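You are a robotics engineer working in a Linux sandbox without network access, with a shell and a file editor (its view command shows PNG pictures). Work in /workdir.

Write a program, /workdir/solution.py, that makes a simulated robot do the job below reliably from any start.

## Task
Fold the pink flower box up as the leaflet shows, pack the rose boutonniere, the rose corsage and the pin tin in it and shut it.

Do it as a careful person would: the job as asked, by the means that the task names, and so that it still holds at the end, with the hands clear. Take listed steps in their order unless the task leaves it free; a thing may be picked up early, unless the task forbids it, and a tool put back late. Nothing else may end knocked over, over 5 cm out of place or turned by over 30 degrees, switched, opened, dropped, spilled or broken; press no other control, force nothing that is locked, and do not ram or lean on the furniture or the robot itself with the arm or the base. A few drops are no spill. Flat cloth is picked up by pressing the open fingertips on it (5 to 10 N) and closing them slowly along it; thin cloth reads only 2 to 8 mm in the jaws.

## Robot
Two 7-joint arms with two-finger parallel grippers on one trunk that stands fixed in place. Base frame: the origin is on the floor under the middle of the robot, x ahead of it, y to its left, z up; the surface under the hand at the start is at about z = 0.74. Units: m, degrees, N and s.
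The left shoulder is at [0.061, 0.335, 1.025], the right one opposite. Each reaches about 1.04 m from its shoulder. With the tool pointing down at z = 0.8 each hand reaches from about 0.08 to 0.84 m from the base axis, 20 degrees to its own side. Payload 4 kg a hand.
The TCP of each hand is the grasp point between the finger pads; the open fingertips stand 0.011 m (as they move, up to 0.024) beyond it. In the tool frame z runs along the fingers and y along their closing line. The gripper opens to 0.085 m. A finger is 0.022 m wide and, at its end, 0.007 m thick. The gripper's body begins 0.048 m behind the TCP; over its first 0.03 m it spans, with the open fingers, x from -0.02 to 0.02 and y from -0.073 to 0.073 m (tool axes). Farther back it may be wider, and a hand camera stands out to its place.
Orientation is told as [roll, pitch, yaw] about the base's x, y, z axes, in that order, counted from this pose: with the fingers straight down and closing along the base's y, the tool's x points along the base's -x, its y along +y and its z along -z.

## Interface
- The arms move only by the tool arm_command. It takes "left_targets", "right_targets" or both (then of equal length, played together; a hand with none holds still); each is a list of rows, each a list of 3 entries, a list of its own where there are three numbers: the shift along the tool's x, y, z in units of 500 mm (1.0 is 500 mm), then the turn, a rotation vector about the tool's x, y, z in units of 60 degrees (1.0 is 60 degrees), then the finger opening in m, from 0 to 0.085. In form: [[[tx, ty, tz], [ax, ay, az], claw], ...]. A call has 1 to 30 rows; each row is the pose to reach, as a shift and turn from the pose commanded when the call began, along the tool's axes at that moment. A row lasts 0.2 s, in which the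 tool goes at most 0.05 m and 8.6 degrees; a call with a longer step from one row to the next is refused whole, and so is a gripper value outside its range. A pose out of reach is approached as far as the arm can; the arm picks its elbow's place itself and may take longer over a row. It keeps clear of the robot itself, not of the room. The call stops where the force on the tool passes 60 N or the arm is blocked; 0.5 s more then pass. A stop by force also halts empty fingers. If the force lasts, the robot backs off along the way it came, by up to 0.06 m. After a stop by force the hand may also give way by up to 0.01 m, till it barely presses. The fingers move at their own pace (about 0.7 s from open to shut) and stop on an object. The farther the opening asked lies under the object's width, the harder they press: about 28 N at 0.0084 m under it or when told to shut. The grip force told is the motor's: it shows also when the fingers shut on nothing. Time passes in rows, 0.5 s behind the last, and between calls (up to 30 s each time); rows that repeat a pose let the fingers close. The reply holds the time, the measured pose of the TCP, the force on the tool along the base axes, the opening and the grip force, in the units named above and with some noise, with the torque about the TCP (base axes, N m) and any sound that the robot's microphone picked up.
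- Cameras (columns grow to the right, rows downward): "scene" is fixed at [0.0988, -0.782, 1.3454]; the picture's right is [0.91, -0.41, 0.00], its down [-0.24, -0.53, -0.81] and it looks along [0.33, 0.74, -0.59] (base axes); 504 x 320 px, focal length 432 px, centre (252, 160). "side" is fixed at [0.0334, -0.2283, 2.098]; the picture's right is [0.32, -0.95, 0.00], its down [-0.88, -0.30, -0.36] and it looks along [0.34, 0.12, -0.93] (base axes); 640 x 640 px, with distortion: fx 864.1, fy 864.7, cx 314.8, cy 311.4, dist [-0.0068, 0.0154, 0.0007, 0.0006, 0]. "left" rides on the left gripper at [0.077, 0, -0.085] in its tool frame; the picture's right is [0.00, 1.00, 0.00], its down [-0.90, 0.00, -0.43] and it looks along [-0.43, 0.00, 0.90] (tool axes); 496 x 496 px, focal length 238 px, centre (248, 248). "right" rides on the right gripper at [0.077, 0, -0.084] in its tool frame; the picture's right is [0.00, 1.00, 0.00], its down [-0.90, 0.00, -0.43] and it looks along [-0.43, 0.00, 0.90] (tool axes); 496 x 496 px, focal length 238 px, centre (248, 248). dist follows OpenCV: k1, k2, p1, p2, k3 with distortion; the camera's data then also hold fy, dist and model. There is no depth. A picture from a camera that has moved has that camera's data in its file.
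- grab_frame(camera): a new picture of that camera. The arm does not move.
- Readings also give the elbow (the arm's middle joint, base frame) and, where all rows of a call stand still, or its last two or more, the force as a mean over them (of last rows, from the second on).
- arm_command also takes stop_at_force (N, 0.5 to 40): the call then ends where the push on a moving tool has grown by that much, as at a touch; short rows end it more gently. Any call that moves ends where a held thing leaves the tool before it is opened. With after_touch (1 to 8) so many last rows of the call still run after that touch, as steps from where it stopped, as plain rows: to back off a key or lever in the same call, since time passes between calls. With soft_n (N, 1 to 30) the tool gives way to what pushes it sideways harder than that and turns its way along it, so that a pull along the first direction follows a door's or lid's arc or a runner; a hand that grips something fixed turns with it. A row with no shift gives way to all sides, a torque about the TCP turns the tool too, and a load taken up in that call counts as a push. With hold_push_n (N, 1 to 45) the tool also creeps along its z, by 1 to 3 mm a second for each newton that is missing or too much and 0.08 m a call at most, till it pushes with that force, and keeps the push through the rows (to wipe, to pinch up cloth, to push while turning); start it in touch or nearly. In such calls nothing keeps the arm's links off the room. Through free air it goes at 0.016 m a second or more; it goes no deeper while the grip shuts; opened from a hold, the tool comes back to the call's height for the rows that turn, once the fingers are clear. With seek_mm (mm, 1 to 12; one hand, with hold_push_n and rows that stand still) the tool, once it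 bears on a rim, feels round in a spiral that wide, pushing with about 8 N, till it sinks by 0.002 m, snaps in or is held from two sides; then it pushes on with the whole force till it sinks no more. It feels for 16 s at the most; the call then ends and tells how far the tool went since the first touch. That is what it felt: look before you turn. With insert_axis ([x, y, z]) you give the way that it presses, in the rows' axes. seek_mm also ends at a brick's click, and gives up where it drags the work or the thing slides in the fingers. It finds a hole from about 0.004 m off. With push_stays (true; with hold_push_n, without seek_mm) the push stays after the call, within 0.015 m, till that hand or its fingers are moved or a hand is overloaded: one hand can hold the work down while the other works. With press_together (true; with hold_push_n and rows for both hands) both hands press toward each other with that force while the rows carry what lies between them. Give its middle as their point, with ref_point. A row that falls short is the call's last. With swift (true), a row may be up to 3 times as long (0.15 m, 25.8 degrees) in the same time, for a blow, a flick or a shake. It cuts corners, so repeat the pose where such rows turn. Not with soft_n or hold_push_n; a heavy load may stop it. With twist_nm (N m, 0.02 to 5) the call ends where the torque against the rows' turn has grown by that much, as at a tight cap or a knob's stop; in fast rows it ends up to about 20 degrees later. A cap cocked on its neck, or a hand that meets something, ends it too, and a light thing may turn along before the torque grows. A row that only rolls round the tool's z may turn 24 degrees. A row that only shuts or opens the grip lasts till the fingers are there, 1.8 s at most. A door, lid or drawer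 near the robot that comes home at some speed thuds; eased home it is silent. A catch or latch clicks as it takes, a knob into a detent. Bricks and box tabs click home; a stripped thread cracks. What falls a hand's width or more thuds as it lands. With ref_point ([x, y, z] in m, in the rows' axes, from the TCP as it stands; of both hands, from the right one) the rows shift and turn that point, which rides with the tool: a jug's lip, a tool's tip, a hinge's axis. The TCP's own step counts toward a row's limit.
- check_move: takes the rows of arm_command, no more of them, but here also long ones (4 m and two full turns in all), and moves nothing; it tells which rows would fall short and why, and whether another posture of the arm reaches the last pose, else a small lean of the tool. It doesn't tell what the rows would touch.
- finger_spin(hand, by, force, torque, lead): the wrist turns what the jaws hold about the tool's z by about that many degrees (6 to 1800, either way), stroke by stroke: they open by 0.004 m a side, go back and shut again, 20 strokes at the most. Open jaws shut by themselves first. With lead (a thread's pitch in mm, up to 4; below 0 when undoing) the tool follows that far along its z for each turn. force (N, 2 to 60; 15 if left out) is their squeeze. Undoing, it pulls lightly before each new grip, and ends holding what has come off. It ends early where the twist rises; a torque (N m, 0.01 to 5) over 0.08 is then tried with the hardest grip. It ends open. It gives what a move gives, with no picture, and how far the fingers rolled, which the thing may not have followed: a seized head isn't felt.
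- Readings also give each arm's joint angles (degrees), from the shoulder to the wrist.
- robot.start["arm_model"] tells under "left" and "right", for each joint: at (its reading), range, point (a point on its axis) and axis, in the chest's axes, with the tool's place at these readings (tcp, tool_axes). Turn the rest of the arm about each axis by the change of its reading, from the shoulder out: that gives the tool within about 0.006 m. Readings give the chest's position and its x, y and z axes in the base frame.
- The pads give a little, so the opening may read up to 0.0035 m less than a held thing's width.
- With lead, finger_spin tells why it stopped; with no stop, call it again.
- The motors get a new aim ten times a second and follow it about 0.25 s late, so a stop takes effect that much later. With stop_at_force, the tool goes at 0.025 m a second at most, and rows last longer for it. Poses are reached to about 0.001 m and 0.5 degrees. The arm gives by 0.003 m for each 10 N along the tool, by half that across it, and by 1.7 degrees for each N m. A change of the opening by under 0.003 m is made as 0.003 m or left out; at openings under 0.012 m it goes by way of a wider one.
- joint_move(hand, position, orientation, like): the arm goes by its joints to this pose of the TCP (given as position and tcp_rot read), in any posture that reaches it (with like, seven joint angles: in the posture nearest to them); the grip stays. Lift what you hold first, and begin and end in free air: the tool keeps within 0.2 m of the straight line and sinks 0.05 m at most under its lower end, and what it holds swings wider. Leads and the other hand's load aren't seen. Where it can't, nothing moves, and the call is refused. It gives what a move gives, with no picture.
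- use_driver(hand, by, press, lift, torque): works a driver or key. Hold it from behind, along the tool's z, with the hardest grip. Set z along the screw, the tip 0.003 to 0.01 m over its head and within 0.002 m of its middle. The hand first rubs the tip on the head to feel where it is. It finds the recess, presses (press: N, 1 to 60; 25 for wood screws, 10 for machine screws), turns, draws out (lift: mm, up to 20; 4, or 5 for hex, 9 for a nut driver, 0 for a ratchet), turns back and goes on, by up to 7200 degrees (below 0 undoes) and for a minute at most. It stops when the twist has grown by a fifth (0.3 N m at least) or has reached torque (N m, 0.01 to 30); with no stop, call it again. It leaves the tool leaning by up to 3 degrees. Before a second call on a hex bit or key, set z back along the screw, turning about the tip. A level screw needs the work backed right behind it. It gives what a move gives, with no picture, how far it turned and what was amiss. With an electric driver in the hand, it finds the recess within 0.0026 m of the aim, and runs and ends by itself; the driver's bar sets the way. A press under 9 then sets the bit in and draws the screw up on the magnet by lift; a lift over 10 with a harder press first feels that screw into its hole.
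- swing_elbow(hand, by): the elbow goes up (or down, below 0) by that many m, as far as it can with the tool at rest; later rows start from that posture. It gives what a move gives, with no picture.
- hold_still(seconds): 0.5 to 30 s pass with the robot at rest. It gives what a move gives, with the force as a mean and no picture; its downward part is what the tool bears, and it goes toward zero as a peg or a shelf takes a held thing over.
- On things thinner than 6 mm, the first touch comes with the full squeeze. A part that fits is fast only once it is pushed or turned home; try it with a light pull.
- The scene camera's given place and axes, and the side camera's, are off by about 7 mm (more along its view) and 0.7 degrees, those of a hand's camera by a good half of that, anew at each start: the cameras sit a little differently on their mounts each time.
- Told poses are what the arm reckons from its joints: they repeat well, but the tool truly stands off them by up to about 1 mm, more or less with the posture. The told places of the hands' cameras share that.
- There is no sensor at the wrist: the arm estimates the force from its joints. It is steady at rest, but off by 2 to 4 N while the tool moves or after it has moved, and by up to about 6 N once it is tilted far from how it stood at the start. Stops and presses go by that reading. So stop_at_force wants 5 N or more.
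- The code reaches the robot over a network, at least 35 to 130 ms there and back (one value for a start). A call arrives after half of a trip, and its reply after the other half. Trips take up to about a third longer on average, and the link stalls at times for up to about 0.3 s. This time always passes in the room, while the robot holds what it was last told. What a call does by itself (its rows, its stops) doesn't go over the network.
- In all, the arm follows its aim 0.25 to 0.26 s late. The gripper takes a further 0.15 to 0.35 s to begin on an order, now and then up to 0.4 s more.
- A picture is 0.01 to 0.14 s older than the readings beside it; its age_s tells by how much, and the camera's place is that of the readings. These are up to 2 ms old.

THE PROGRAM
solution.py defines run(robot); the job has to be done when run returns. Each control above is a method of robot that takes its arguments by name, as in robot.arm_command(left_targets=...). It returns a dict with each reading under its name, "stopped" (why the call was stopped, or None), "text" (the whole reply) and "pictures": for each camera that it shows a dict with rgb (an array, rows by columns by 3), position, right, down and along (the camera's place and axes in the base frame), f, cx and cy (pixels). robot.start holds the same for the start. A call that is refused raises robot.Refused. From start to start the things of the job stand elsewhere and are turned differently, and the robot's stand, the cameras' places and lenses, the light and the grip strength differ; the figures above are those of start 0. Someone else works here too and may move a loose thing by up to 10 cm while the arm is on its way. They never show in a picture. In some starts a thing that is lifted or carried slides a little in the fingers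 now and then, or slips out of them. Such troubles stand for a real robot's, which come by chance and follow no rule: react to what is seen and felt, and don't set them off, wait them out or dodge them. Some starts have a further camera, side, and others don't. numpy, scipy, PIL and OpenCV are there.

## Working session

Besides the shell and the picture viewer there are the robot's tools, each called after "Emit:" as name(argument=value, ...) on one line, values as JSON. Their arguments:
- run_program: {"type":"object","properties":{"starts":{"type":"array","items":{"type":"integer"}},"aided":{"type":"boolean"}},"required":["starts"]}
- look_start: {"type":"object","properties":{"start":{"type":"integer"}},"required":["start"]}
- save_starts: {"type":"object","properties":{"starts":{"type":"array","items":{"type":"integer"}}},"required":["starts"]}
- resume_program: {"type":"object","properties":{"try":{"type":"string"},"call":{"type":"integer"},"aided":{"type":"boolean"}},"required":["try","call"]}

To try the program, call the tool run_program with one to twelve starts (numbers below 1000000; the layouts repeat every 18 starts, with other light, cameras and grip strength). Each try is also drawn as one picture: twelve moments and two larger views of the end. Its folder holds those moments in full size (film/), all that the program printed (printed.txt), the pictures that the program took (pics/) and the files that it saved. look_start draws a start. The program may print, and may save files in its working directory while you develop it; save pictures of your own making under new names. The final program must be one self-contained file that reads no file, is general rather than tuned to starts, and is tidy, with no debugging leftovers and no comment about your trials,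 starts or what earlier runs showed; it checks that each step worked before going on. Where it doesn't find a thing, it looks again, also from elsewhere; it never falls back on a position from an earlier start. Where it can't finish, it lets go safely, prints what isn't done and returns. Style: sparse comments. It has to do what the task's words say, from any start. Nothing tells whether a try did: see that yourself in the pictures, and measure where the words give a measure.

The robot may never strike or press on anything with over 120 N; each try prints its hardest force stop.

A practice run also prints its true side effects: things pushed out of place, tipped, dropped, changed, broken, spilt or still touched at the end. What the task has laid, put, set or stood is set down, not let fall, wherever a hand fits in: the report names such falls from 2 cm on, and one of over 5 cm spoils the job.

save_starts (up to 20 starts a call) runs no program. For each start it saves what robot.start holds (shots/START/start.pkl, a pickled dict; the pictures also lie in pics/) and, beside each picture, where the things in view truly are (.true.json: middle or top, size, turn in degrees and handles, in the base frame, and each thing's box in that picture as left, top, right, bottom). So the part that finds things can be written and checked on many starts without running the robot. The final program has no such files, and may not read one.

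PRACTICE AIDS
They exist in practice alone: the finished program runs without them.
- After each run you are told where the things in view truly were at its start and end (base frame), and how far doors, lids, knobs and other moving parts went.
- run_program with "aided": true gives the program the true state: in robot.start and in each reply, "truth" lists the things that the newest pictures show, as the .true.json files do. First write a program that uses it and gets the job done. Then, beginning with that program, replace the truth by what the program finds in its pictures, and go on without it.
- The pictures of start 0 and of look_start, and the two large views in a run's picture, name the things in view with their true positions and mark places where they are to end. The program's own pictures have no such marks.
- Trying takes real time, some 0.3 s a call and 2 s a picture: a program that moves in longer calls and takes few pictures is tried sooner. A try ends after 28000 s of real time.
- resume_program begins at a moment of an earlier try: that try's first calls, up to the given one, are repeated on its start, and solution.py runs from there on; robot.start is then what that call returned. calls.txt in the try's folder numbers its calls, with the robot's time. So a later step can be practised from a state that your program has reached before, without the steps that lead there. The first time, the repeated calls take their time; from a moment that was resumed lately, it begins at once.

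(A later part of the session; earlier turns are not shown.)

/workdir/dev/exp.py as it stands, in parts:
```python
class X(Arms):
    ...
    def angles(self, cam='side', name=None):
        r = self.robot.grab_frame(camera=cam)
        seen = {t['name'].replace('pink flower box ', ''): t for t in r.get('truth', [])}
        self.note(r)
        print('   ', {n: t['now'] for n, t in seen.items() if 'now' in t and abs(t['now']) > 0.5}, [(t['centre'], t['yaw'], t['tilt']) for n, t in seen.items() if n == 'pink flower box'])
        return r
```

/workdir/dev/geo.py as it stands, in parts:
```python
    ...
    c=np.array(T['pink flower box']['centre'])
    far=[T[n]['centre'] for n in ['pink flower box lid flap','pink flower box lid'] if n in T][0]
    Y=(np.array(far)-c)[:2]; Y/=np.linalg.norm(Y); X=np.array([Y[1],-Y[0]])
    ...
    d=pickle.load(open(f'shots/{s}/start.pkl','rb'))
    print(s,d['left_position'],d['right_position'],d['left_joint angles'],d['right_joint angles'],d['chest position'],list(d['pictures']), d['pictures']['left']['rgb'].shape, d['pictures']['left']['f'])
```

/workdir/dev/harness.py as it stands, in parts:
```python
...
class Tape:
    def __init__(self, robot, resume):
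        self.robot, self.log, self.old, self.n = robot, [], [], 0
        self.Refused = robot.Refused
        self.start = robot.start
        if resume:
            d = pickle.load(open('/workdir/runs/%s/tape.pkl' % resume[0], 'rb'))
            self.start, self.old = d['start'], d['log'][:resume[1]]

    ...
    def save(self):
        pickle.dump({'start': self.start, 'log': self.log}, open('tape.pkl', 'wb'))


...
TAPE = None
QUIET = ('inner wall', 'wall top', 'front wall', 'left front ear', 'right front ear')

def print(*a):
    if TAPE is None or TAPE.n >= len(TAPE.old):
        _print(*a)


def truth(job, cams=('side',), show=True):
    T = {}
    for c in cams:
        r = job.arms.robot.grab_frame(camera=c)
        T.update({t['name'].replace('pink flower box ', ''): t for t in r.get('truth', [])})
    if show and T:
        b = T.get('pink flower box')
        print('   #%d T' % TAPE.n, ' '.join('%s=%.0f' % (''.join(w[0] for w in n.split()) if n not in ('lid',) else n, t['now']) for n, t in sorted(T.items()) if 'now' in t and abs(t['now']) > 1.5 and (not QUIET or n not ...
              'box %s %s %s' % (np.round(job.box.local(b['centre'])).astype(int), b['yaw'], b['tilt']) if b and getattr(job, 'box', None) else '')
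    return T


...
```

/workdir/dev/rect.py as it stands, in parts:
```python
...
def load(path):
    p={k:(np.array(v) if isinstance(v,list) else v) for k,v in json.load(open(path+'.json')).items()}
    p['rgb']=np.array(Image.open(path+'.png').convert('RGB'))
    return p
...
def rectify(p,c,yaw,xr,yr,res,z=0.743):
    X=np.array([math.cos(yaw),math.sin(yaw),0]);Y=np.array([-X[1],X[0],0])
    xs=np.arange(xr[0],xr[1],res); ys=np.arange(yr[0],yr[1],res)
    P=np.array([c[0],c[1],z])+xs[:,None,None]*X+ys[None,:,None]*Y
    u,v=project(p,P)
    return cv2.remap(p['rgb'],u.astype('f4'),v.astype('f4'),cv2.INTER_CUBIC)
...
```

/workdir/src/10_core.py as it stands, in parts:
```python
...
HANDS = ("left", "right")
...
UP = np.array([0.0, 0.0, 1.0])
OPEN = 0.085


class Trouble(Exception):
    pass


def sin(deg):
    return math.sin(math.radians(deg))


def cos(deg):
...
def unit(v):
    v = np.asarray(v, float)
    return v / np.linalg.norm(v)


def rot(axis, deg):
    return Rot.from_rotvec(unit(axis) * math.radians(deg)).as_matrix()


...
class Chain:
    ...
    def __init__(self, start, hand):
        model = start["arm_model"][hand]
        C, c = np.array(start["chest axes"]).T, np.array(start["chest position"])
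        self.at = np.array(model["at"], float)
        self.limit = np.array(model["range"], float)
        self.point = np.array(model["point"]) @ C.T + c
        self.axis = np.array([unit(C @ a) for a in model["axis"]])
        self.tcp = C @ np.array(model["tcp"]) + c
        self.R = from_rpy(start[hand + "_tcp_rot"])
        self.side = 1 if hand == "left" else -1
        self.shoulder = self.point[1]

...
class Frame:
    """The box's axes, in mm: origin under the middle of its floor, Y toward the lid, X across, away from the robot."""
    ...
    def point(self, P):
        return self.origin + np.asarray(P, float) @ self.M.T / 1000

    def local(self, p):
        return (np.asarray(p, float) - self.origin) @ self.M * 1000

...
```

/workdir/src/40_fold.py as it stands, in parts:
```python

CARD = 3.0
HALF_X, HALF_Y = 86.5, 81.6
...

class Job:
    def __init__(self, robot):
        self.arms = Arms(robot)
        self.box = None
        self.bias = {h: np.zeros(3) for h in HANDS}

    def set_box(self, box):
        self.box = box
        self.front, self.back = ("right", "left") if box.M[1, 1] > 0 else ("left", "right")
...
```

View /tmp/a.png

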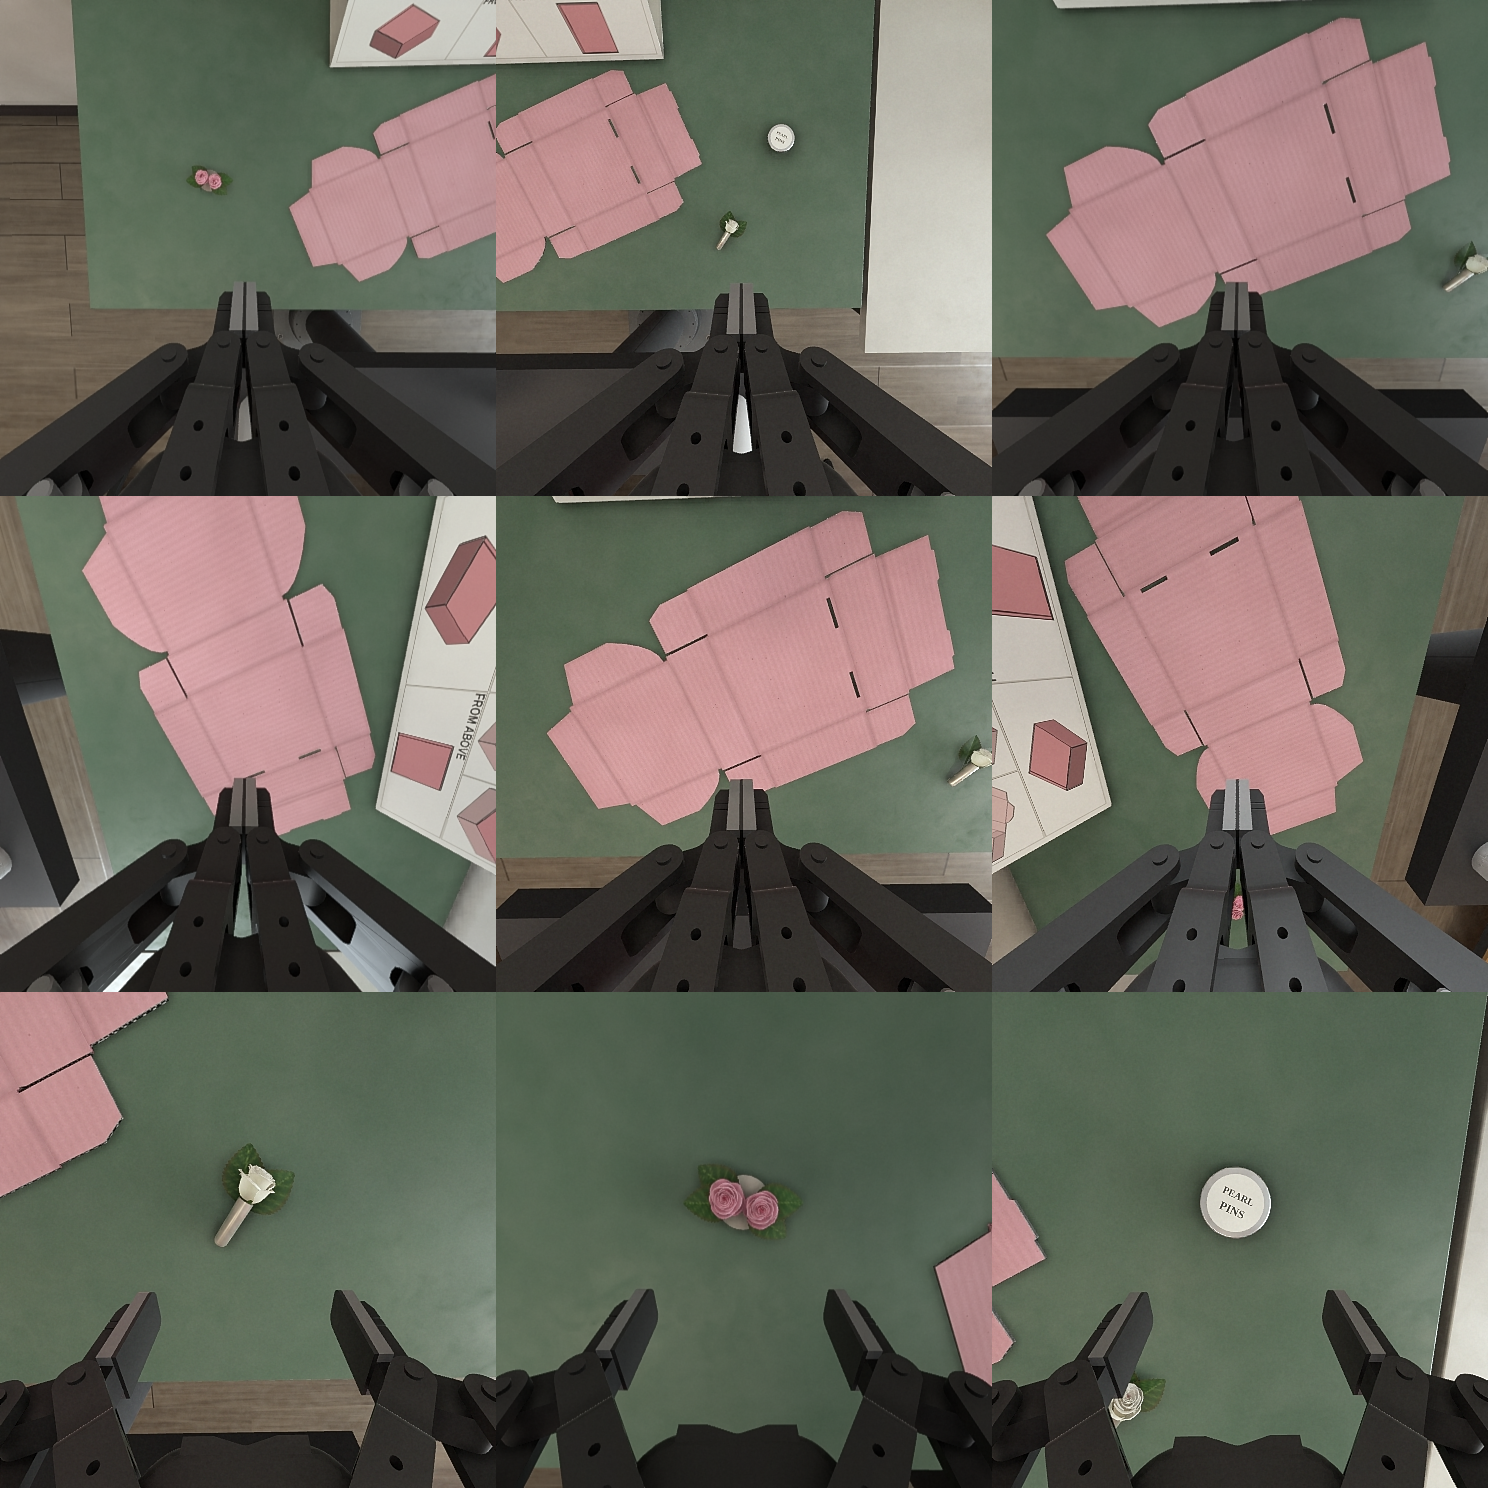

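```bash
cd /workdir; python3 - <<'E'
import sys; sys.path.insert(0,'dev')
from rect import *
import glob
rows=[]
for run in ('030_start14','030_start16'):
    ims=[]
    fs=[f[:-4] for f in sorted(glob.glob('runs/%s/pics/*.png'%run)) if ('left' in f or 'right' in f) and '/000' not in f][6:9]
    tr={'030_start14':[(0.45,-0.332,-33),(0.554,0.435,76),(0.627,-0.435,0)],'030_start16':[(0.594,-0.198,19),(0.446,0.52,-28),(0.499,-0.212,0)]}[run]
    for f,t in zip(fs,tr):
        im=rectify(load(f),t[:2],math.radians(t[2]),(-0.055,0.055),(-0.055,0.055),0.00025,z=0.752)
        for k in range(20,440,40): cv2.line(im,(k,0),(k,8),(255,255,0)); cv2.line(im,(0,k),(8,k),(255,255,0))
        cv2.drawMarker(im,(220,220),(255,0,0))
        ims.append(im)
    rows.append(np.hstack(ims))
Image.fromarray(np.vstack(rows)).save('/tmp/a.png')
E
python3 - <<'E'
import json,glob
for f in glob.glob('/workdir/shots/14/pics/*.true.json'):
    for t in json.load(open(f))['things']:
        if 'rose' in t['name'] or 'tin' in t['name']: print(t)
E
```

```text
{'name': 'rose boutonniere', 'centre': [0.45, -0.332, 0.753], 'size': [0.077, 0.053, 0.031], 'yaw': -33.0, 'tilt': 3, 'foot_top_z': [0.736, 0.771], 'box': [451, 354, 489, 381]}
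{'name': 'rose corsage', 'centre': [0.554, 0.435, 0.755], 'size': [0.09, 0.046, 0.029], 'yaw': 76.0, 'tilt': 0, 'foot_top_z': [0.74, 0.769], 'box': [171, 146, 206, 178]}
{'name': 'pin tin', 'centre': [0.627, -0.435, 0.75], 'size': [0.05, 0.05, 0.02], 'yaw': -116.0, 'tilt': 0, 'foot_top_z': [0.74, 0.76], 'box': [538, 310, 565, 335]}
{'name': 'rose boutonniere', 'centre': [0.45, -0.332, 0.753], 'size': [0.077, 0.053, 0.031], 'yaw': -33.0, 'tilt': 3, 'foot_top_z': [0.736, 0.771], 'box': [240, 258, 279, 282]}
{'name': 'rose corsage', 'centre': [0.554, 0.435, 0.755], 'size': [0.09, 0.046, 0.029], 'yaw': 76.0, 'tilt': 0, 'foot_top_z': [0.74, 0.769]}
{'name': 'pin tin', 'centre': [0.627, -0.435, 0.75], 'size': [0.05, 0.05, 0.02], 'yaw': -116.0, 'tilt': 0, 'foot_top_z': [0.74, 0.76], 'box': [348, 272, 375, 300]}
{'name': 'rose boutonniere', 'centre': [0.45, -0.332, 0.753], 'size': [0.077, 0.053, 0.031], 'yaw': -33.0, 'tilt': 3, 'foot_top_z': [0.736, 0.771], 'box': [182, 155, 221, 207]}
{'name': 'rose corsage', 'centre': [0.554, 0.435, 0.755], 'size': [0.09, 0.046, 0.029], 'yaw': 76.0, 'tilt': 0, 'foot_top_z': [0.74, 0.769]}
{'name': 'pin tin', 'centre': [0.627, -0.435, 0.75], 'size': [0.05, 0.05, 0.02], 'yaw': -116.0, 'tilt': 0, 'foot_top_z': [0.74, 0.76], 'box': [139, 268, 171, 297]}
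{'name': 'rose boutonniere', 'centre': [0.45, -0.332, 0.753], 'size': [0.077, 0.053, 0.031], 'yaw': -33.0, 'tilt': 3, 'foot_top_z': [0.736, 0.771]}
{'name': 'rose corsage', 'centre': [0.554, 0.435, 0.755], 'size': [0.09, 0.046, 0.029], 'yaw': 76.0, 'tilt': 0, 'foot_top_z': [0.74, 0.769], 'box': [469, 192, 496, 227]}
{'name': 'pin tin', 'centre': [0.627, -0.435, 0.75], 'size': [0.05, 0.05, 0.02], 'yaw': -116.0, 'tilt': 0, 'foot_top_z': [0.74, 0.76]}
```

View /tmp/a.png

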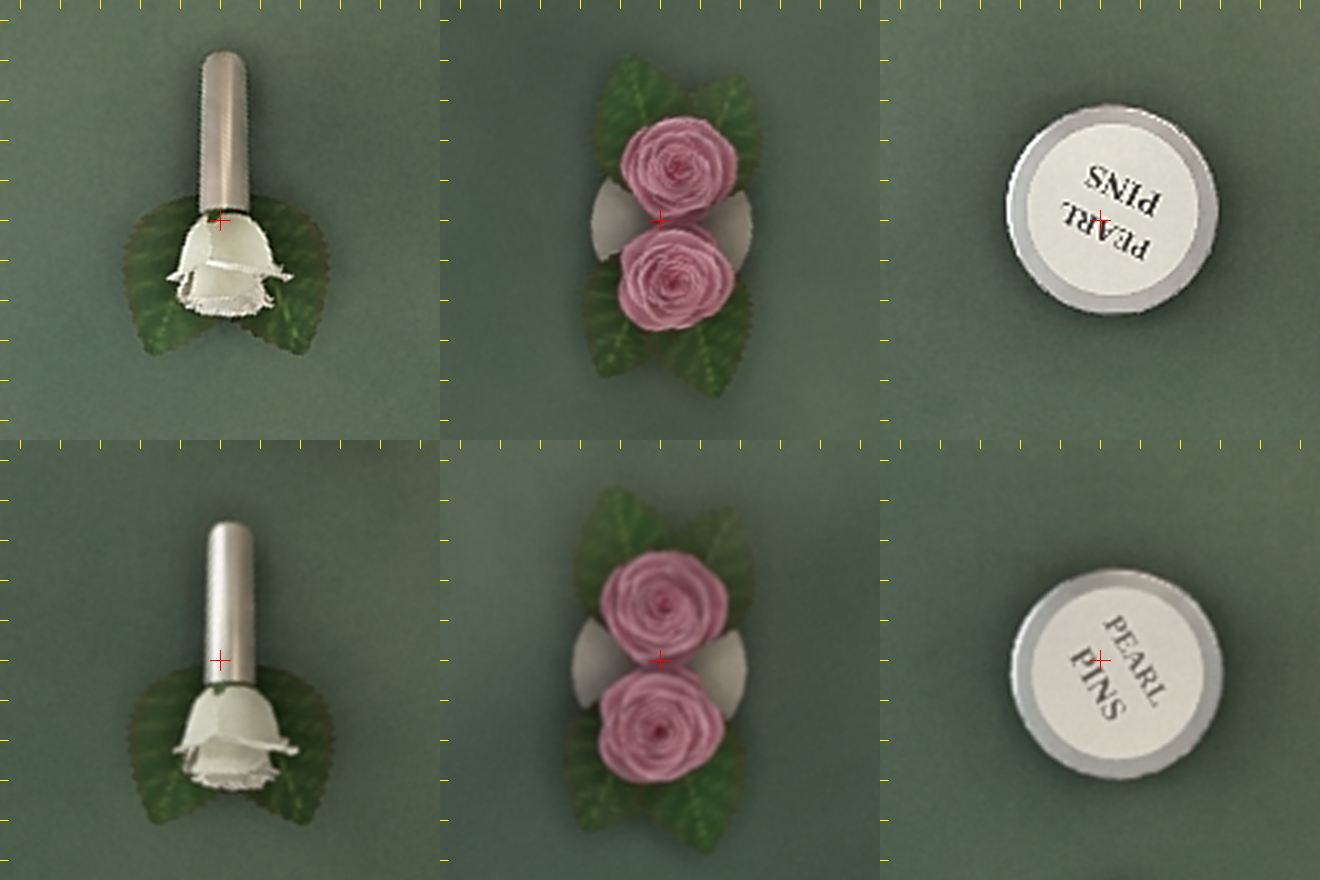

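```bash
cd /workdir; python3 - <<'E'
import sys,json,glob,pickle; sys.path.insert(0,'dev')
from rect import *
np.set_printoptions(suppress=True,precision=2,linewidth=200)
for s in range(18):
    T={}
    for f in glob.glob('shots/%d/pics/*.true.json'%s):
        for t in json.load(open(f))['things']: T[t['name']]=t
    b=T['pink flower box']; out=''
    for c in ('left','right','scene'):
        p=load('shots/%d/pics/000_%s'%(s,c)); im=cv2.blur(p['rgb'],(3,3)).reshape(-1,3).astype(float)+1
        a=np.log(im[:,0]/im[:,1]); bb=np.log(im[:,2]/im[:,1]); L=im.mean(1)
        g=(a<-0.08)&(bb<-0.03)&(L>40); k=(a>0.15)&(a<0.5)&(bb>-0.04)&(L>100)
        f=lambda m:'(%3d %5.2f %5.2f|%5.2f)'%(np.median(L[m]),np.median(a[m]),np.median(bb[m]),np.percentile(a[m],95 if m is g else 5)) if m.sum()>200 else '(      -------      )'
        out+=' %s G%s P%s'%(c[0],f(g),f(k))
    print('%2d'%s,out)
E
```

```text
 0  l G(100 -0.17 -0.15|-0.13) P(179  0.26  0.07| 0.21) r G(108 -0.17 -0.14|-0.14) P(187  0.26  0.06| 0.23) s G( 87 -0.19 -0.14|-0.15) P(156  0.28  0.08| 0.19)
 1  l G( 94 -0.17 -0.20|-0.15) P(175  0.26  0.02| 0.25) r G(102 -0.19 -0.18|-0.16) P(179  0.26  0.02| 0.23) s G( 98 -0.20 -0.19|-0.15) P(169  0.26  0.02| 0.19)
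 2  l G( 97 -0.21 -0.15|-0.17) P(181  0.18  0.06| 0.17) r G(129 -0.24 -0.14|-0.19) P(209  0.16  0.04| 0.15) s G(101 -0.19 -0.16|-0.15) P(179  0.25  0.04| 0.19)
 3  l G( 93 -0.19 -0.18|-0.16) P(167  0.26  0.03| 0.24) r G( 93 -0.20 -0.17|-0.17) P(168  0.27  0.04| 0.19) s G( 95 -0.11 -0.25|-0.09) P(174  0.37 -0.03| 0.35)
 4  l G(114 -0.17 -0.20|-0.13) P(198  0.21  0.02| 0.19) r G(122 -0.15 -0.20|-0.12) P(197  0.23  0.01| 0.22) s G( 98 -0.12 -0.22|-0.10) P(172  0.27 -0.01| 0.24)
 5  l G( 96 -0.15 -0.21|-0.10) P(167  0.29  0.01| 0.27) r G(107 -0.16 -0.19|-0.13) P(187  0.28  0.02| 0.26) s G( 93 -0.15 -0.21|-0.11) P(171  0.28  0.00| 0.25)
 6  l G( 94 -0.16 -0.24|-0.12) P(171  0.25 -0.01| 0.23) r G(111 -0.18 -0.20|-0.14) P(198  0.23  0.01| 0.21) s G(110 -0.12 -0.22|-0.09) P(181  0.28 -0.01| 0.24)
 7  l G( 83 -0.14 -0.22|-0.10) P(165  0.30  0.01| 0.28) r G(111 -0.15 -0.18|-0.11) P(180  0.30  0.02| 0.28) s G( 89 -0.12 -0.21|-0.09) P(153  0.32 -0.01| 0.30)
 8  l G(103 -0.13 -0.25|-0.11) P(191  0.26 -0.03| 0.25) r G(111 -0.16 -0.19|-0.13) P(183  0.24  0.01| 0.22) s G(104 -0.15 -0.26|-0.13) P(188  0.25 -0.04| 0.24)
 9  l G( 88 -0.16 -0.25|-0.13) P(170  0.28 -0.03| 0.26) r G(115 -0.19 -0.23|-0.17) P(195  0.24 -0.02| 0.23) s G( 72 -0.28 -0.17|-0.18) P(138  0.22  0.05| 0.20)
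10  l G(107 -0.17 -0.17|-0.14) P(188  0.25  0.04| 0.22) r G(110 -0.17 -0.17|-0.15) P(190  0.25  0.03| 0.23) s G( 83 -0.17 -0.21|-0.14) P(147  0.32  0.00| 0.28)
11  l G(102 -0.10 -0.27|-0.08) P(186  0.27 -0.04| 0.26) r G(114 -0.11 -0.26|-0.09) P(199  0.27 -0.04| 0.26) s G(104 -0.13 -0.24|-0.09) P(183  0.28 -0.03| 0.25)
12  l G( 90 -0.15 -0.18|-0.12) P(168  0.27  0.04| 0.20) r G( 96 -0.13 -0.19|-0.09) P(167  0.29  0.02| 0.27) s G( 97 -0.12 -0.19|-0.09) P(176  0.29  0.02| 0.19)
13  l G( 88 -0.13 -0.29|-0.10) P(170  0.30 -0.04| 0.29) r G( 86 -0.21 -0.21|-0.17) P(143  0.24  0.00| 0.22) s G( 90 -0.15 -0.26|-0.12) P(161  0.31 -0.03| 0.28)
14  l G( 84 -0.17 -0.19|-0.13) P(156  0.27  0.02| 0.24) r G( 94 -0.15 -0.20|-0.12) P(165  0.29  0.01| 0.28) s G( 89 -0.17 -0.19|-0.14) P(161  0.30  0.01| 0.20)
15  l G( 96 -0.19 -0.17|-0.15) P(164  0.24  0.04| 0.21) r G( 95 -0.23 -0.15|-0.19) P(160  0.21  0.05| 0.20) s G( 91 -0.18 -0.19|-0.15) P(166  0.25  0.03| 0.18)
16  l G( 81 -0.18 -0.20|-0.14) P(146  0.29  0.03| 0.27) r G( 92 -0.17 -0.20|-0.14) P(164  0.30 -0.01| 0.29) s G( 86 -0.23 -0.21|-0.16) P(155  0.24  0.01| 0.20)
17  l G(103 -0.14 -0.22|-0.11) P(181  0.22 -0.01| 0.19) r G(125 -0.15 -0.19|-0.11) P(205  0.22  0.01| 0.20) s G(102 -0.13 -0.24|-0.09) P(178  0.27 -0.03| 0.24)
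```

```bash
cd /workdir; cat > src/20_see.py <<'E'


def mirrored(points):
    return points + [(-x, y) for x, y in points[::-1]]


def blank_panels():
    """Name: (parent, direction from its crease, the crease's distance from the middle, outline), as the blank lies flat."""
    panels = {
        "base": (None, (0, 1), 0, mirrored([(HALF_X, -HALF_Y), (HALF_X, HALF_Y)])),
        "front": ("base", (0, -1), HALF_Y, mirrored([(86, -139.5), (86, -HALF_Y)])),
        "top": ("front", (0, -1), 139.5, mirrored([(83, -146.2), (83, -139.5)])),
        "inner": ("top", (0, -1), 146.2, mirrored([(80.5, -201), (83, -146.2)])),
        "back": ("base", (0, 1), HALF_Y, mirrored([(86, HALF_Y), (86, LID_Y)])),
        "lid": ("back", (0, 1), LID_Y, mirrored([(WING_X, LID_Y), (WING_X, FLAP_Y)])),
        "flap": ("lid", (0, 1), FLAP_Y, mirrored([(78, FLAP_Y), (66, FLAP_Y + FLAP)]))}
    wing = [(WING_X, 145), (92, 147), (101, 153), (110, 163), (120, 178), (133, 199), (133, 266), (WING_X, 283)]
    for s in (-1, 1):
        edge = s * (HALF_X + WALL)
        panels["tab", s] = ("inner", (0, -1), 201, [(30 * s, -201), (65 * s, -201), (65 * s, -203.6), (30 * s, -203.6)])
        panels["side", s] = ("base", (s, 0), HALF_X, [(s * HALF_X, -EAR_Y), (edge, -EAR_Y), (edge, EAR_Y), (s * HALF_X, EAR_Y)])
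        panels["wing", s] = ("lid", (s, 0), WING_X, [(s * x, y) for x, y in wing])
        for e in (-1, 1):
            ear = [(89.5, EAR_Y), (142.5, EAR_Y), (142.5, 116), (132, 137), (89.5, 137)]
            panels["ear", s, e] = (("side", s), (0, e), EAR_Y, [(s * x, e * y) for x, y in ear])
    return panels


PANELS = blank_panels()


def slabs(angles):
    """The corners of every panel, in the box's frame, with the creases folded by these angles."""
    placed, corners = {None: (np.eye(3), np.zeros(3))}, {}
    for name, (parent, out, crease, outline) in PANELS.items():
        R, t = placed[parent]
        if angles.get(name):
            pivot = np.array([out[0] * crease, out[1] * crease, CARD / 2])
            S = rot([out[1], -out[0], 0], angles[name])
            R, t = R @ S, t + R @ (pivot - S @ pivot)
        placed[name] = R, t
        corners[name] = np.array([(x, y, z) for z in (0, CARD) for x, y in outline]) @ R.T + t
    return corners


class View:
    """A hand camera's picture. Its mount is the camera's error: a shift in mm and a turn in degrees, in its own axes."""

    def __init__(self, picture, hand, mounts):
        self.hand, self.mounts = hand, mounts
        self.position = np.array(picture["position"], float)
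        self.axes = np.array([picture[k] for k in ("right", "down", "along")], float)
        self.focal = np.array([picture["f"], picture.get("fy", picture["f"])])
        self.centre = np.array([picture["cx"], picture["cy"]]) - 0.5
        self.rgb = cv2.GaussianBlur(np.asarray(picture["rgb"], np.float32), (0, 0), 0.7) + 4
        r, g, b = self.rgb.transpose(2, 0, 1)
        self.red = r - g
        self.hue = np.log(r * b / g ** 2)
        self.green = (self.hue < -0.17) & (r < g) & (g > 40)
        self.pink = (self.hue > 0.1) & (r > 1.1 * g) & (r > 50)
        self.clear = np.ones(r.shape, np.uint8)
        fingers = np.array([(0, 1), (0, 0.9), (0.33, 0.67), (0.41, 0.67), (0.43, 0.56), (0.57, 0.56), (0.59, 0.67), (0.67, 0.67), (1, 0.9), (1, 1)])
        cv2.fillPoly(self.clear, [np.int32(fingers * r.shape[::-1])], 0)

    def project(self, p):
        mount = self.mounts[self.hand]
        c = ((p - self.position) @ self.axes.T - mount[:3] / 1000) @ Rot.from_rotvec(np.radians(mount[3:])).as_matrix()
        return self.centre + self.focal * c[..., :2] / np.maximum(c[..., 2:], 0.02)

    def sample(self, layer, pixels, beyond=0.0):
        return cv2.remap(np.asarray(layer, np.float32), np.float32(pixels), None, cv2.INTER_LINEAR, borderValue=beyond)

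    def silhouette(self, box, corners):
        mask = np.zeros(self.hue.shape, np.uint8)
        for points in corners:
            cv2.fillConvexPoly(mask, cv2.convexHull(np.int32(self.project(box.point(points)) * 16)), 1, shift=4)
        return mask

    def edges(self, box, angles, names, span):
        """Pairs places on the box's outline with where its pink meets the table's green."""
        corners = slabs(angles)
        mask = self.silhouette(box, corners.values())
        first = dict(zip(names, np.cumsum([0] + [len(corners[n]) for n in names])))
        rows = []
        for name in names:
            pixels = self.project(box.point(corners[name]))
            hull = cv2.convexHull(np.float32(pixels), returnPoints=False)[:, 0]
            for i, j in zip(hull, np.roll(hull, -1)):
                d = pixels[j] - pixels[i]
                n = min(int(np.linalg.norm(d) / 4), 60)
                rows += [(first[name] + i, first[name] + j, (k + 0.5) / n, *unit([d[1], -d[0]])) for k in range(n)]
        rows = np.array(rows)
        ends, share, normal = rows[:, :2].astype(int), rows[:, 2:3], rows[:, 3:]
        points = np.vstack([corners[n] for n in names])
        at = self.project(box.point(points[ends[:, 0]] * (1 - share) + points[ends[:, 1]] * share))
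        steps = np.arange(-span - 3, span + 3.1, 0.5)
        line = at[:, None] + normal[:, None] * steps[:, None]
        exposed = self.sample(mask, line, 1)[:, (steps > 2) & (steps < 6)].max(1) == 0
        exposed &= self.sample(self.clear, line).min(1) > 0.99
        red, pink, green = (self.sample(layer, line) for layer in (self.red, self.pink, self.green))
        fall = (red[:, 4:-8] - red[:, 8:-4]) * (pink[:, :-12] > 0.5) * (green[:, 12:] > 0.5)
        k, every = fall.argmax(1), np.arange(len(at))
        part = red[every[:, None], k[:, None] + np.arange(13)]
        inside = np.clip((part - part[:, -1:]) / np.maximum(part[:, :1] - part[:, -1:], 1), 0, 1)
        offset = steps[k] + 0.5 * (inside.sum(1) - 0.5)
        keep = exposed & (fall.max(1) > 12)
        return ends[keep], share[keep], normal[keep], (at + normal * offset[:, None])[keep], int(exposed.sum())


def fit_box(views, box, angles, names=tuple(PANELS), free=(), mounts=None, spans=(12, 6, 3, 3)):
    """Lays the box's outline on the pictures; frees its place, some creases and, if given, the cameras' mounts.

    Returns the place, the angles and the share of the outline that was found there."""
    def unpack(x):
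        if mounts:
            mounts.update(zip(HANDS, x[-12:].reshape(2, 6)))
        return Frame([x[0] / 1000, x[1] / 1000, TABLE], x[2]), {**angles, **dict(zip(free, x[3:]))}

    def misses(x):
        place, folds = unpack(x)
        corners = slabs(folds)
        points = place.point(np.vstack([corners[n] for n in names]))
        return np.concatenate([((view.project(points[ends[:, 0]] * (1 - share) + points[ends[:, 1]] * share) - seen) * normal).sum(1)
                               for view, (ends, share, normal, seen, _) in zip(views, pairs)])

    x = np.r_[box.origin[:2] * 1000, box.heading, [angles[n] for n in free], np.zeros(12 if mounts else 0)]
    weight = np.r_[np.full(3 + len(free), 0.01), ([0.3] * 3 + [3] * 3) * 2 if mounts else []]
    start = x.copy()
    for span in spans:
        pairs = [view.edges(*unpack(x), names, span) for view in views]
        x = least_squares(lambda x: np.r_[misses(x), (x - start) * weight], x, loss="cauchy", f_scale=span / 5, x_scale="jac", max_nfev=12).x
    found = (np.abs(misses(x)) < 1.5).sum() / max(60, sum(p[-1] for p in pairs))
    return (*unpack(x), found)


class Chart:
    """A grid on a level plane, onto which pictures are laid."""

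    def __init__(self, low, high, cell, height=0.0):
        self.low, self.cell = np.array(low, float), cell
        x, y = np.meshgrid(*(np.arange(a, b, cell) for a, b in zip(low, high)))
        self.points = np.dstack([x, y, np.full(x.shape, TABLE + height)])

    def lay(self, view, layer):
        return view.sample(layer, view.project(self.points))

    def index(self, p):
        return (np.asarray(p)[..., :2] - self.low) / self.cell

    def cover(self, box, corners):
        mask = np.zeros(self.points.shape[:2], np.uint8)
        for points in corners:
            cv2.fillConvexPoly(mask, cv2.convexHull(np.int32(self.index(box.point(points)) * 16)), 1, shift=4)
        return mask


def find_blank(views):
    """The flat blank's rough place, by matching its outline at every heading."""
    chart, stamp = Chart((-0.3, -1.1), (1.3, 1.1), 0.008), Chart((-0.36, -0.36), (0.361, 0.361), 0.008)
    votes = np.clip(sum(chart.lay(v, v.clear * (v.pink * 1.0 - v.green)) for v in views), -1, 1)
    flat, best = list(slabs({}).values()), (0, None)
    for heading in range(-179, 180, 3):
        shape = stamp.cover(Frame((0, 0, TABLE), heading), flat)
        scores = cv2.matchTemplate(votes, np.float32(shape), cv2.TM_CCORR) / shape.sum()
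        _, score, _, (column, row) = cv2.minMaxLoc(scores)
        if score > best[0]:
            best = score, Frame(chart.points[row, column] + (0.36, 0.36, 0), heading)
    return best[1] if best[0] > 0.6 else None
E
python3 - <<'E'
import re
s=open('/workdir/src/40_fold.py').read()
i=s.index('CARD = 3.0'); j=s.index('class Job')
open('/workdir/src/40_fold.py','w').write(s[:i]+s[j:])
c=open('/workdir/src/10_core.py').read()
c=c.replace('OPEN = 0.085\n','''OPEN = 0.085
TABLE = 0.74
FOLDED, STRETCHED = 0.268, 0.715

# The blank's measures and the fingertip's thickness, in mm.
CARD = 3.0
HALF_X, HALF_Y = 86.5, 81.6
WALL, WING, FLAP = 58.4, 51.0, 49.0
EAR_Y, LID_Y, FLAP_Y, WING_X = 78.3, 139.8, 292.7, 82.1
FINGER = 7.0
''')
open('/workdir/src/10_core.py','w').write(c)
E
cat > dev/off.py <<'E'
import pickle, json, glob, time
from PIL import Image
exec(''.join(open(f).read() for f in sorted(glob.glob('/workdir/src/*.py'))))
np.set_printoptions(suppress=True, precision=2, linewidth=200)

def tape(run):
    return pickle.load(open('/workdir/runs/%s/tape.pkl' % run, 'rb'))

def frames(run):
    out = []
    for n, (name, kw, r) in enumerate(tape(run)['log']):
        if name == 'grab_frame':
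            out.append((n + 1, kw['camera'], r['pictures'][kw['camera']], {t['name'].replace('pink flower box ', ''): t for t in r.get('truth', [])}))
    return out

def exact(T, guess):
    P = {'pink flower box': (0, 0), 'back wall': (0, 110.7), 'lid': (0, 216.25), 'lid flap': (0, 317.2), 'front wall': (0, -110.55), 'wall top': (0, -142.85)}
    P = {k: v for k, v in P.items() if k in T and abs(T[k]['centre'][2] - 0.7415) < 0.002}
    f = lambda x: np.concatenate([(Frame([x[0], x[1], TABLE], x[2]).point((*v, 0)) - T[k]['centre'])[:2] * 1000 for k, v in P.items()] + [[(x[2] - guess.heading) * 0.01]])
    x = least_squares(f, [*guess.origin[:2], guess.heading]).x
    return Frame([x[0], x[1], TABLE], x[2])
E
cat > /tmp/t.py <<'E'
exec(open('/workdir/dev/off.py').read())
for run in ('030_start14','030_start16'):
    fr=frames(run); T={}
    for f in fr[:9]: T.update(f[3])
    hv=[f for f in fr if f[1] in HANDS][:6]
    for sub in ([0,1,2,3,4,5],[0,1,3,5],[2,3,4,5],[0,1]):
        mounts={h:np.zeros(6) for h in HANDS}
        V=[View(hv[i][2],hv[i][1],mounts) for i in sub]
        t=time.time(); b0=find_blank(V); t1=time.time()
        b,a,found=fit_box(V,b0,{},mounts=mounts)
        tr=exact(T,b)
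        print(run,sub,'coarse',tr.local(b0.origin),round(b0.heading-tr.heading,1),'fine',tr.local(b.origin),round(b.heading-tr.heading,2),round(found,2),mounts['left'],mounts['right'],round(t1-t,1),round(time.time()-t1,1))
E
python3 /tmp/t.py
```

```text
030_start14 [0, 1, 2, 3, 4, 5] coarse [3.07 3.49 0.  ] 1.6 fine [1.15 0.44 0.  ] 0.08 0.96 [ 1.35 -4.64  0.15 -0.16  0.13 -0.25] [ 2.15 -5.28  3.4  -0.14  0.11  0.44] 0.2 0.4
030_start14 [0, 1, 3, 5] coarse [3.07 3.49 0.  ] 1.6 fine [ 1.8  -0.07  0.  ] 0.17 0.96 [ 2.93  0.18  1.05  0.38  0.11 -0.39] [-0.42 -4.63  2.62  0.02  0.38  0.45] 0.1 0.3
030_start14 [2, 3, 4, 5] coarse [3.07 3.49 0.  ] 1.6 fine [0.19 0.74 0.  ] -0.57 0.97 [ 2.03 -3.08  0.49  0.04 -0.15  0.33] [ 2.29 -5.34  3.45 -0.18 -0.06  1.1 ] 0.1 0.4
030_start14 [0, 1] coarse [3.07 3.49 0.  ] 1.6 fine [0.39 4.42 0.  ] 0.35 0.99 [ 0.39 -0.05 -0.12 -0.11  0.02 -0.51] [-0.39  0.02  9.57  0.58 -0.04  0.06] 0.1 0.1
030_start16 [0, 1, 2, 3, 4, 5] coarse [ 3.33 -3.99  0.  ] 0.8 fine [0.53 0.75 0.  ] -0.05 0.82 [-1.82 -2.03 15.01 -0.13  0.13  0.13] [ 2.5   0.3   4.88 -0.08  0.39  0.  ] 0.1 0.4
030_start16 [0, 1, 3, 5] coarse [ 3.33 -3.99  0.  ] 0.8 fine [ 1.82 -1.23  0.  ] -0.33 0.76 [ 2.49 -1.98 13.88  0.06 -0.34  0.23] [-0.31  5.39  5.89  0.39  0.49  0.32] 0.1 0.3
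030_start16 [2, 3, 4, 5] coarse [ 3.33 -3.99  0.  ] 0.8 fine [2.34 0.4  0.  ] -0.83 0.83 [-1.26 -2.86 14.29 -0.2  -0.09  0.92] [ 2.58  0.88  4.74 -0.07  0.22  0.74] 0.1 0.3
030_start16 [0, 1] coarse [ 3.33 -3.99  0.  ] -2.2 fine [1.45 1.57 0.  ] -0.13 0.79 [-0.09 -0.1  17.45  0.21  0.21  0.26] [ 0.08  0.02  0.63 -0.02  0.95 -0.13] 0.1 0.2
```

```bash
cd /workdir; cat > /tmp/t.py <<'E'
exec(open('/workdir/dev/off.py').read())
ims=[]
for run in ('030_start14','030_start16'):
    fr=frames(run); T={}
    for f in fr[:9]: T.update(f[3])
    hv=[f for f in fr if f[1] in HANDS][:6]
    print([ (f[1],round(f[2]['f'],1),round(f[2]['age_s'],2),'dist' in f[2]) for f in hv])
    mounts={h:np.zeros(6) for h in HANDS}
    V=[View(f[2],f[1],mounts) for f in hv]
    b,a,found=fit_box(V,find_blank(V),{},mounts=mounts)
    names=tuple(PANELS); C=slabs({}); pts=np.vstack([C[n] for n in names])
    row=[]
    for v in V:
        ends,share,normal,seen,n=v.edges(b,{},names,3)
        P=pts[ends[:,0]]*(1-share)+pts[ends[:,1]]*share
        at=v.project(b.point(P)); r=((seen-at)*normal).sum(1)
        print(run,v.hand,n,len(r),'mean %.2f sd %.2f'%(r.mean(),r.std()))
        im=np.uint8(np.clip(v.rgb,0,255)).copy()
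        for p,nn,e in zip(at,normal,r): cv2.line(im,tuple(np.int32(p)),tuple(np.int32(p+nn*e*12)),(255,255,0) if e>0 else (0,0,255))
        row.append(im[:360])
    ims+= [np.hstack(row[:3]),np.hstack(row[3:])]
Image.fromarray(np.vstack(ims)).save('/tmp/a.png')
E
python3 /tmp/t.py
```

```text
[('left', 238.4, 0.03, False), ('right', 238.4, 0.05, False), ('left', 238.4, 0.04, False), ('left', 238.4, 0.03, False), ('right', 238.4, 0.03, False), ('right', 238.4, 0.04, False)]
030_start14 left 131 131 mean 0.16 sd 0.37
030_start14 right 126 126 mean 0.20 sd 0.58
030_start14 left 265 265 mean 0.01 sd 0.58
030_start14 left 193 193 mean 0.01 sd 0.81
030_start14 right 267 266 mean 0.06 sd 0.60
030_start14 right 181 181 mean -0.08 sd 0.61
[('left', 238.4, 0.1, False), ('right', 238.4, 0.1, False), ('left', 238.4, 0.12, False), ('left', 238.4, 0.1, False), ('right', 238.4, 0.12, False), ('right', 238.4, 0.1, False)]
030_start16 left 195 166 mean 0.39 sd 0.62
030_start16 right 79 52 mean -0.07 sd 0.31
030_start16 left 266 239 mean 0.04 sd 0.56
030_start16 left 182 145 mean -0.17 sd 0.66
030_start16 right 199 182 mean -0.01 sd 0.50
030_start16 right 197 147 mean 0.29 sd 0.64
```

View /tmp/a.png

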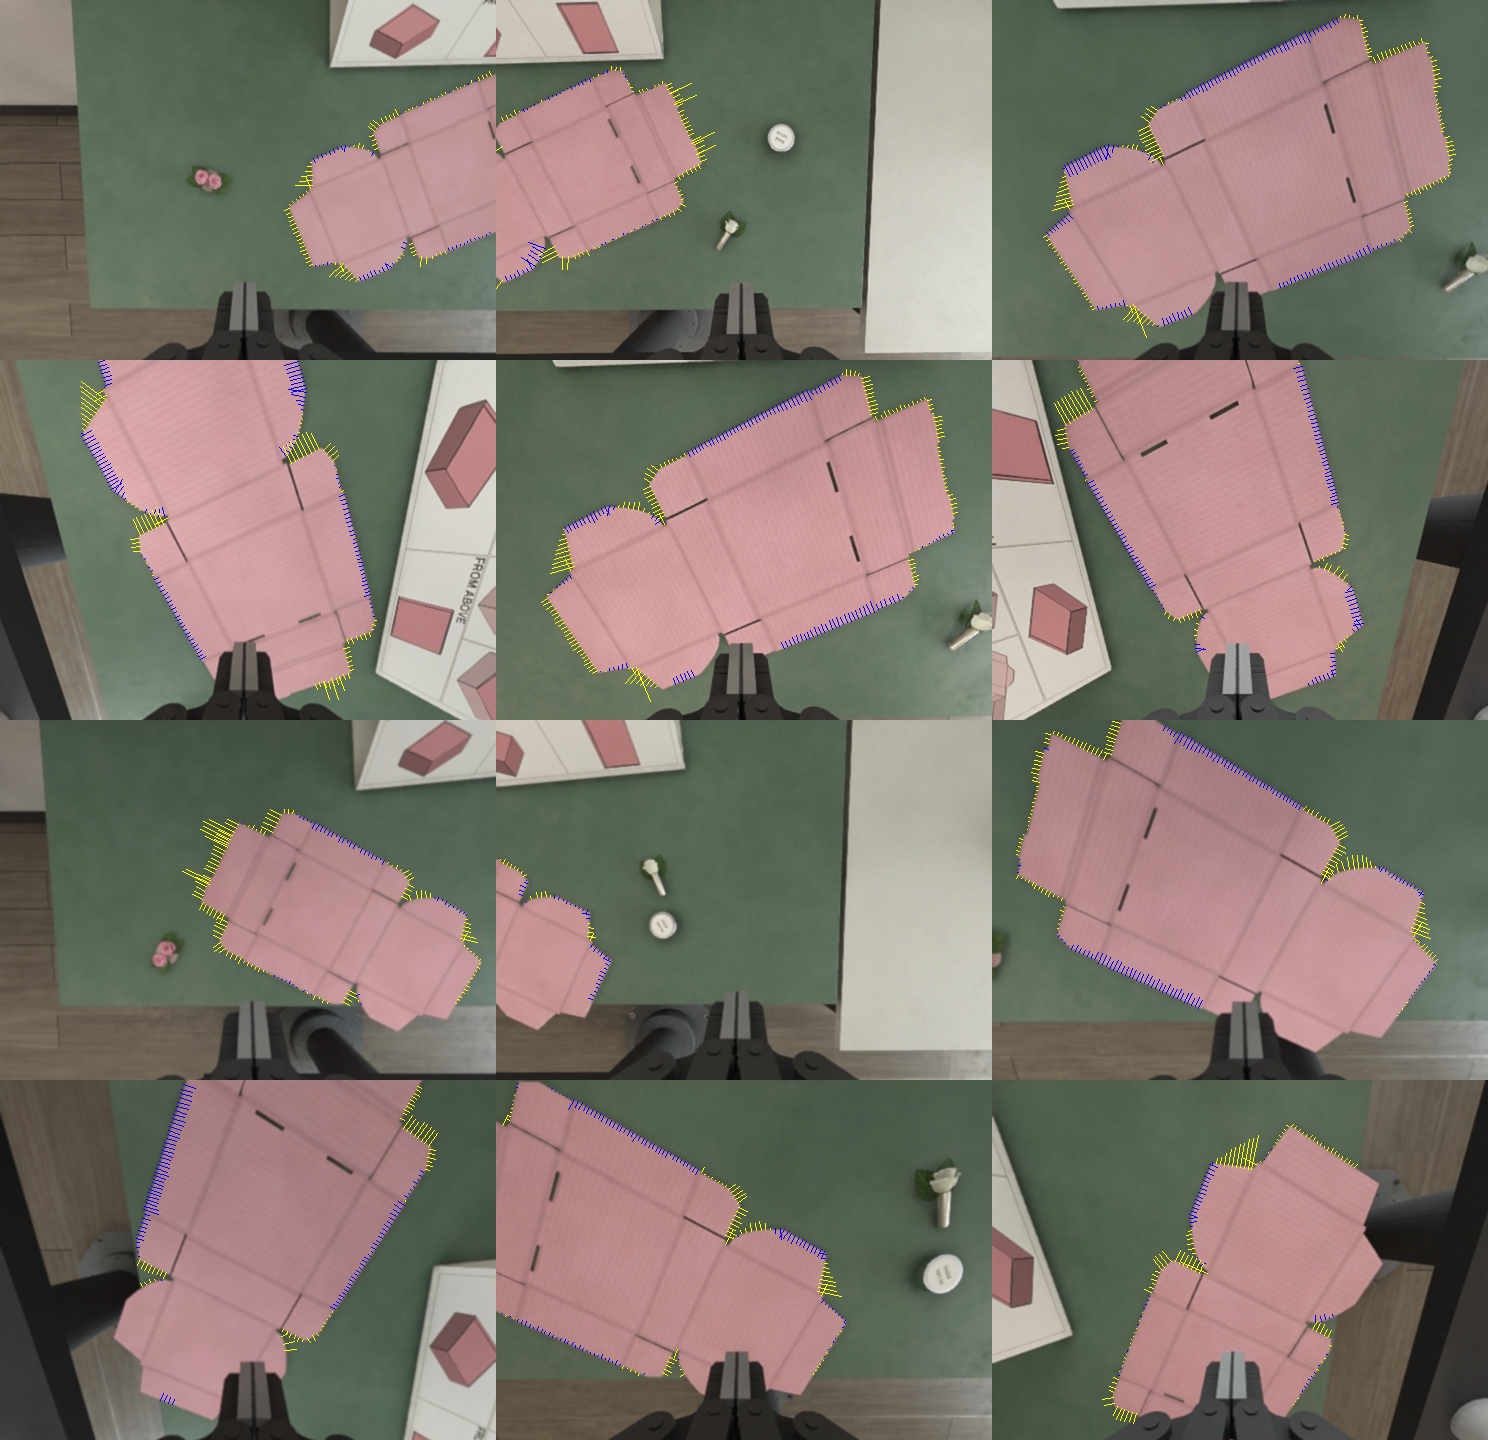

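```bash
cd /workdir; python3 - <<'E'
s=open('src/20_see.py').read()
s=s.replace("for z in (0, CARD) for x, y in outline","for z in (0 if angles else 2, CARD) for x, y in outline")
open('src/20_see.py','w').write(s)
E
cat > /tmp/t.py <<'E'
exec(open('/workdir/dev/off.py').read())
from collections import defaultdict
acc=defaultdict(list)
for run in ('030_start14','030_start16'):
    fr=frames(run); T={}
    for f in fr[:9]: T.update(f[3])
    hv=[f for f in fr if f[1] in HANDS][:6]
    for sub in ([0,1,3,5],[0,1,2,3,4,5]):
        mounts={h:np.zeros(6) for h in HANDS}
        V=[View(hv[i][2],hv[i][1],mounts) for i in sub]
        b,a,found=fit_box(V,find_blank(V),{},mounts=mounts)
        tr=exact(T,b)
        print(run,'fine',tr.local(b.origin),round(b.heading-tr.heading,2),round(found,2),mounts['left'],mounts['right'])
    names=tuple(PANELS); C=slabs({}); pts=np.vstack([C[n] for n in names])
    for v in V[2:]:
        ends,share,normal,seen,n=v.edges(b,{},names,3)
        P=pts[ends[:,0]]*(1-share)+pts[ends[:,1]]*share
        at=v.project(b.point(P)); r=((seen-at)*normal).sum(1)
        for (i,j),sh,p,a0,nn,e in zip(ends,share[:,0],P,at,normal,r):
            d=pts[j]-pts[i]; d[2]=0
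            if np.linalg.norm(d)<1: continue
            m=unit([d[1],-d[0],0]); k=abs((v.project(b.point(p+m))-a0)@nn)
            A,B=(abs(pts[i][0]),pts[i][1]),(abs(pts[j][0]),pts[j][1])
            if A>B: A,B,sh=B,A,1-sh
            acc[A,B].append((sh,e/k))
for (A,B),l in sorted(acc.items(),key=lambda t:t[0][0][1]):
    l=np.array(l)
    if len(l)>8:
        c=np.polyfit(l[:,0],l[:,1],1); print(np.array(A),np.array(B),len(l),'out %.1f .. %.1f sd %.2f'%(c[1],c[0]+c[1],l[:,1].std()))
E
python3 /tmp/t.py
```

```text
030_start14 fine [ 2.01 -0.21  0.  ] 0.16 0.97 [ 2.79  0.7   1.32  0.48  0.18 -0.38] [-1.4  -4.4   2.66  0.07  0.46  0.5 ]
030_start14 fine [1.18 0.39 0.  ] 0.07 0.97 [ 1.38 -4.65  0.15 -0.16  0.13 -0.24] [ 1.72 -5.13  3.46 -0.11  0.15  0.47]
030_start16 fine [ 1.99 -1.09  0.  ] -0.33 0.75 [ 2.71 -1.68 13.93  0.09 -0.34  0.21] [0.13 6.52 5.72 0.55 0.4  0.3 ]
030_start16 fine [0.73 0.65 0.  ] -0.08 0.81 [-1.51 -1.83 14.96 -0.09  0.11  0.15] [ 3.37 -0.61  4.91 -0.18  0.24 -0.01]
[  30.  -203.6] [  65.  -203.6] 47 out 0.6 .. 0.4 sd 0.29
[  80.5 -201. ] [  83.  -146.2] 96 out 0.2 .. 0.5 sd 0.22
[  80.5 -201. ] [  80.5 -201. ] 61 out 0.5 .. 0.1 sd 0.63
[  83.  -146.2] [  83.  -139.5] 9 out 0.2 .. 0.6 sd 0.29
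[ 132. -137.] [ 142.5 -116. ] 38 out 0.4 .. 0.4 sd 0.50
[  89.5 -137. ] [ 132. -137.] 88 out 0.8 .. 0.8 sd 0.69
[ 142.5 -116. ] [142.5 -78.3] 79 out -0.3 .. -0.1 sd 0.36
[144.9 -78.3] [144.9  78.3] 460 out -0.6 .. -0.5 sd 0.30
[142.5  78.3] [142.5 116. ] 85 out 0.1 .. 0.0 sd 0.30
[ 89.5 137. ] [132. 137.] 93 out 1.2 .. 1.2 sd 0.59
[132. 137.] [142.5 116. ] 45 out 0.9 .. 0.8 sd 0.46
[ 82.1 139.8] [ 82.1 292.7] 21 out 1.7 .. 1.7 sd 1.17
[ 92. 147.] [101. 153.] 20 out -0.3 .. -0.2 sd 0.58
[101. 153.] [110. 163.] 25 out 0.0 .. 0.2 sd 0.57
[110. 163.] [120. 178.] 32 out 0.5 .. 0.5 sd 0.49
[120. 178.] [133. 199.] 39 out 0.7 .. -1.4 sd 0.72
[133. 199.] [133. 266.] 110 out -1.0 .. -0.9 sd 0.32
[ 82.1 283. ] [133. 266.] 85 out 2.8 .. -0.4 sd 1.01
[ 66.  341.7] [ 78.  292.7] 71 out -0.0 .. -0.4 sd 0.36
[ 66.  341.7] [ 66.  341.7] 106 out -0.0 .. 0.5 sd 0.52/tmp/t.py:29: RankWarning: Polyfit may be poorly conditioned
  c=np.polyfit(l[:,0],l[:,1],1); print(np.array(A),np.array(B),len(l),'out %.1f .. %.1f sd %.2f'%(c[1],c[0]+c[1],l[:,1].std()))
```

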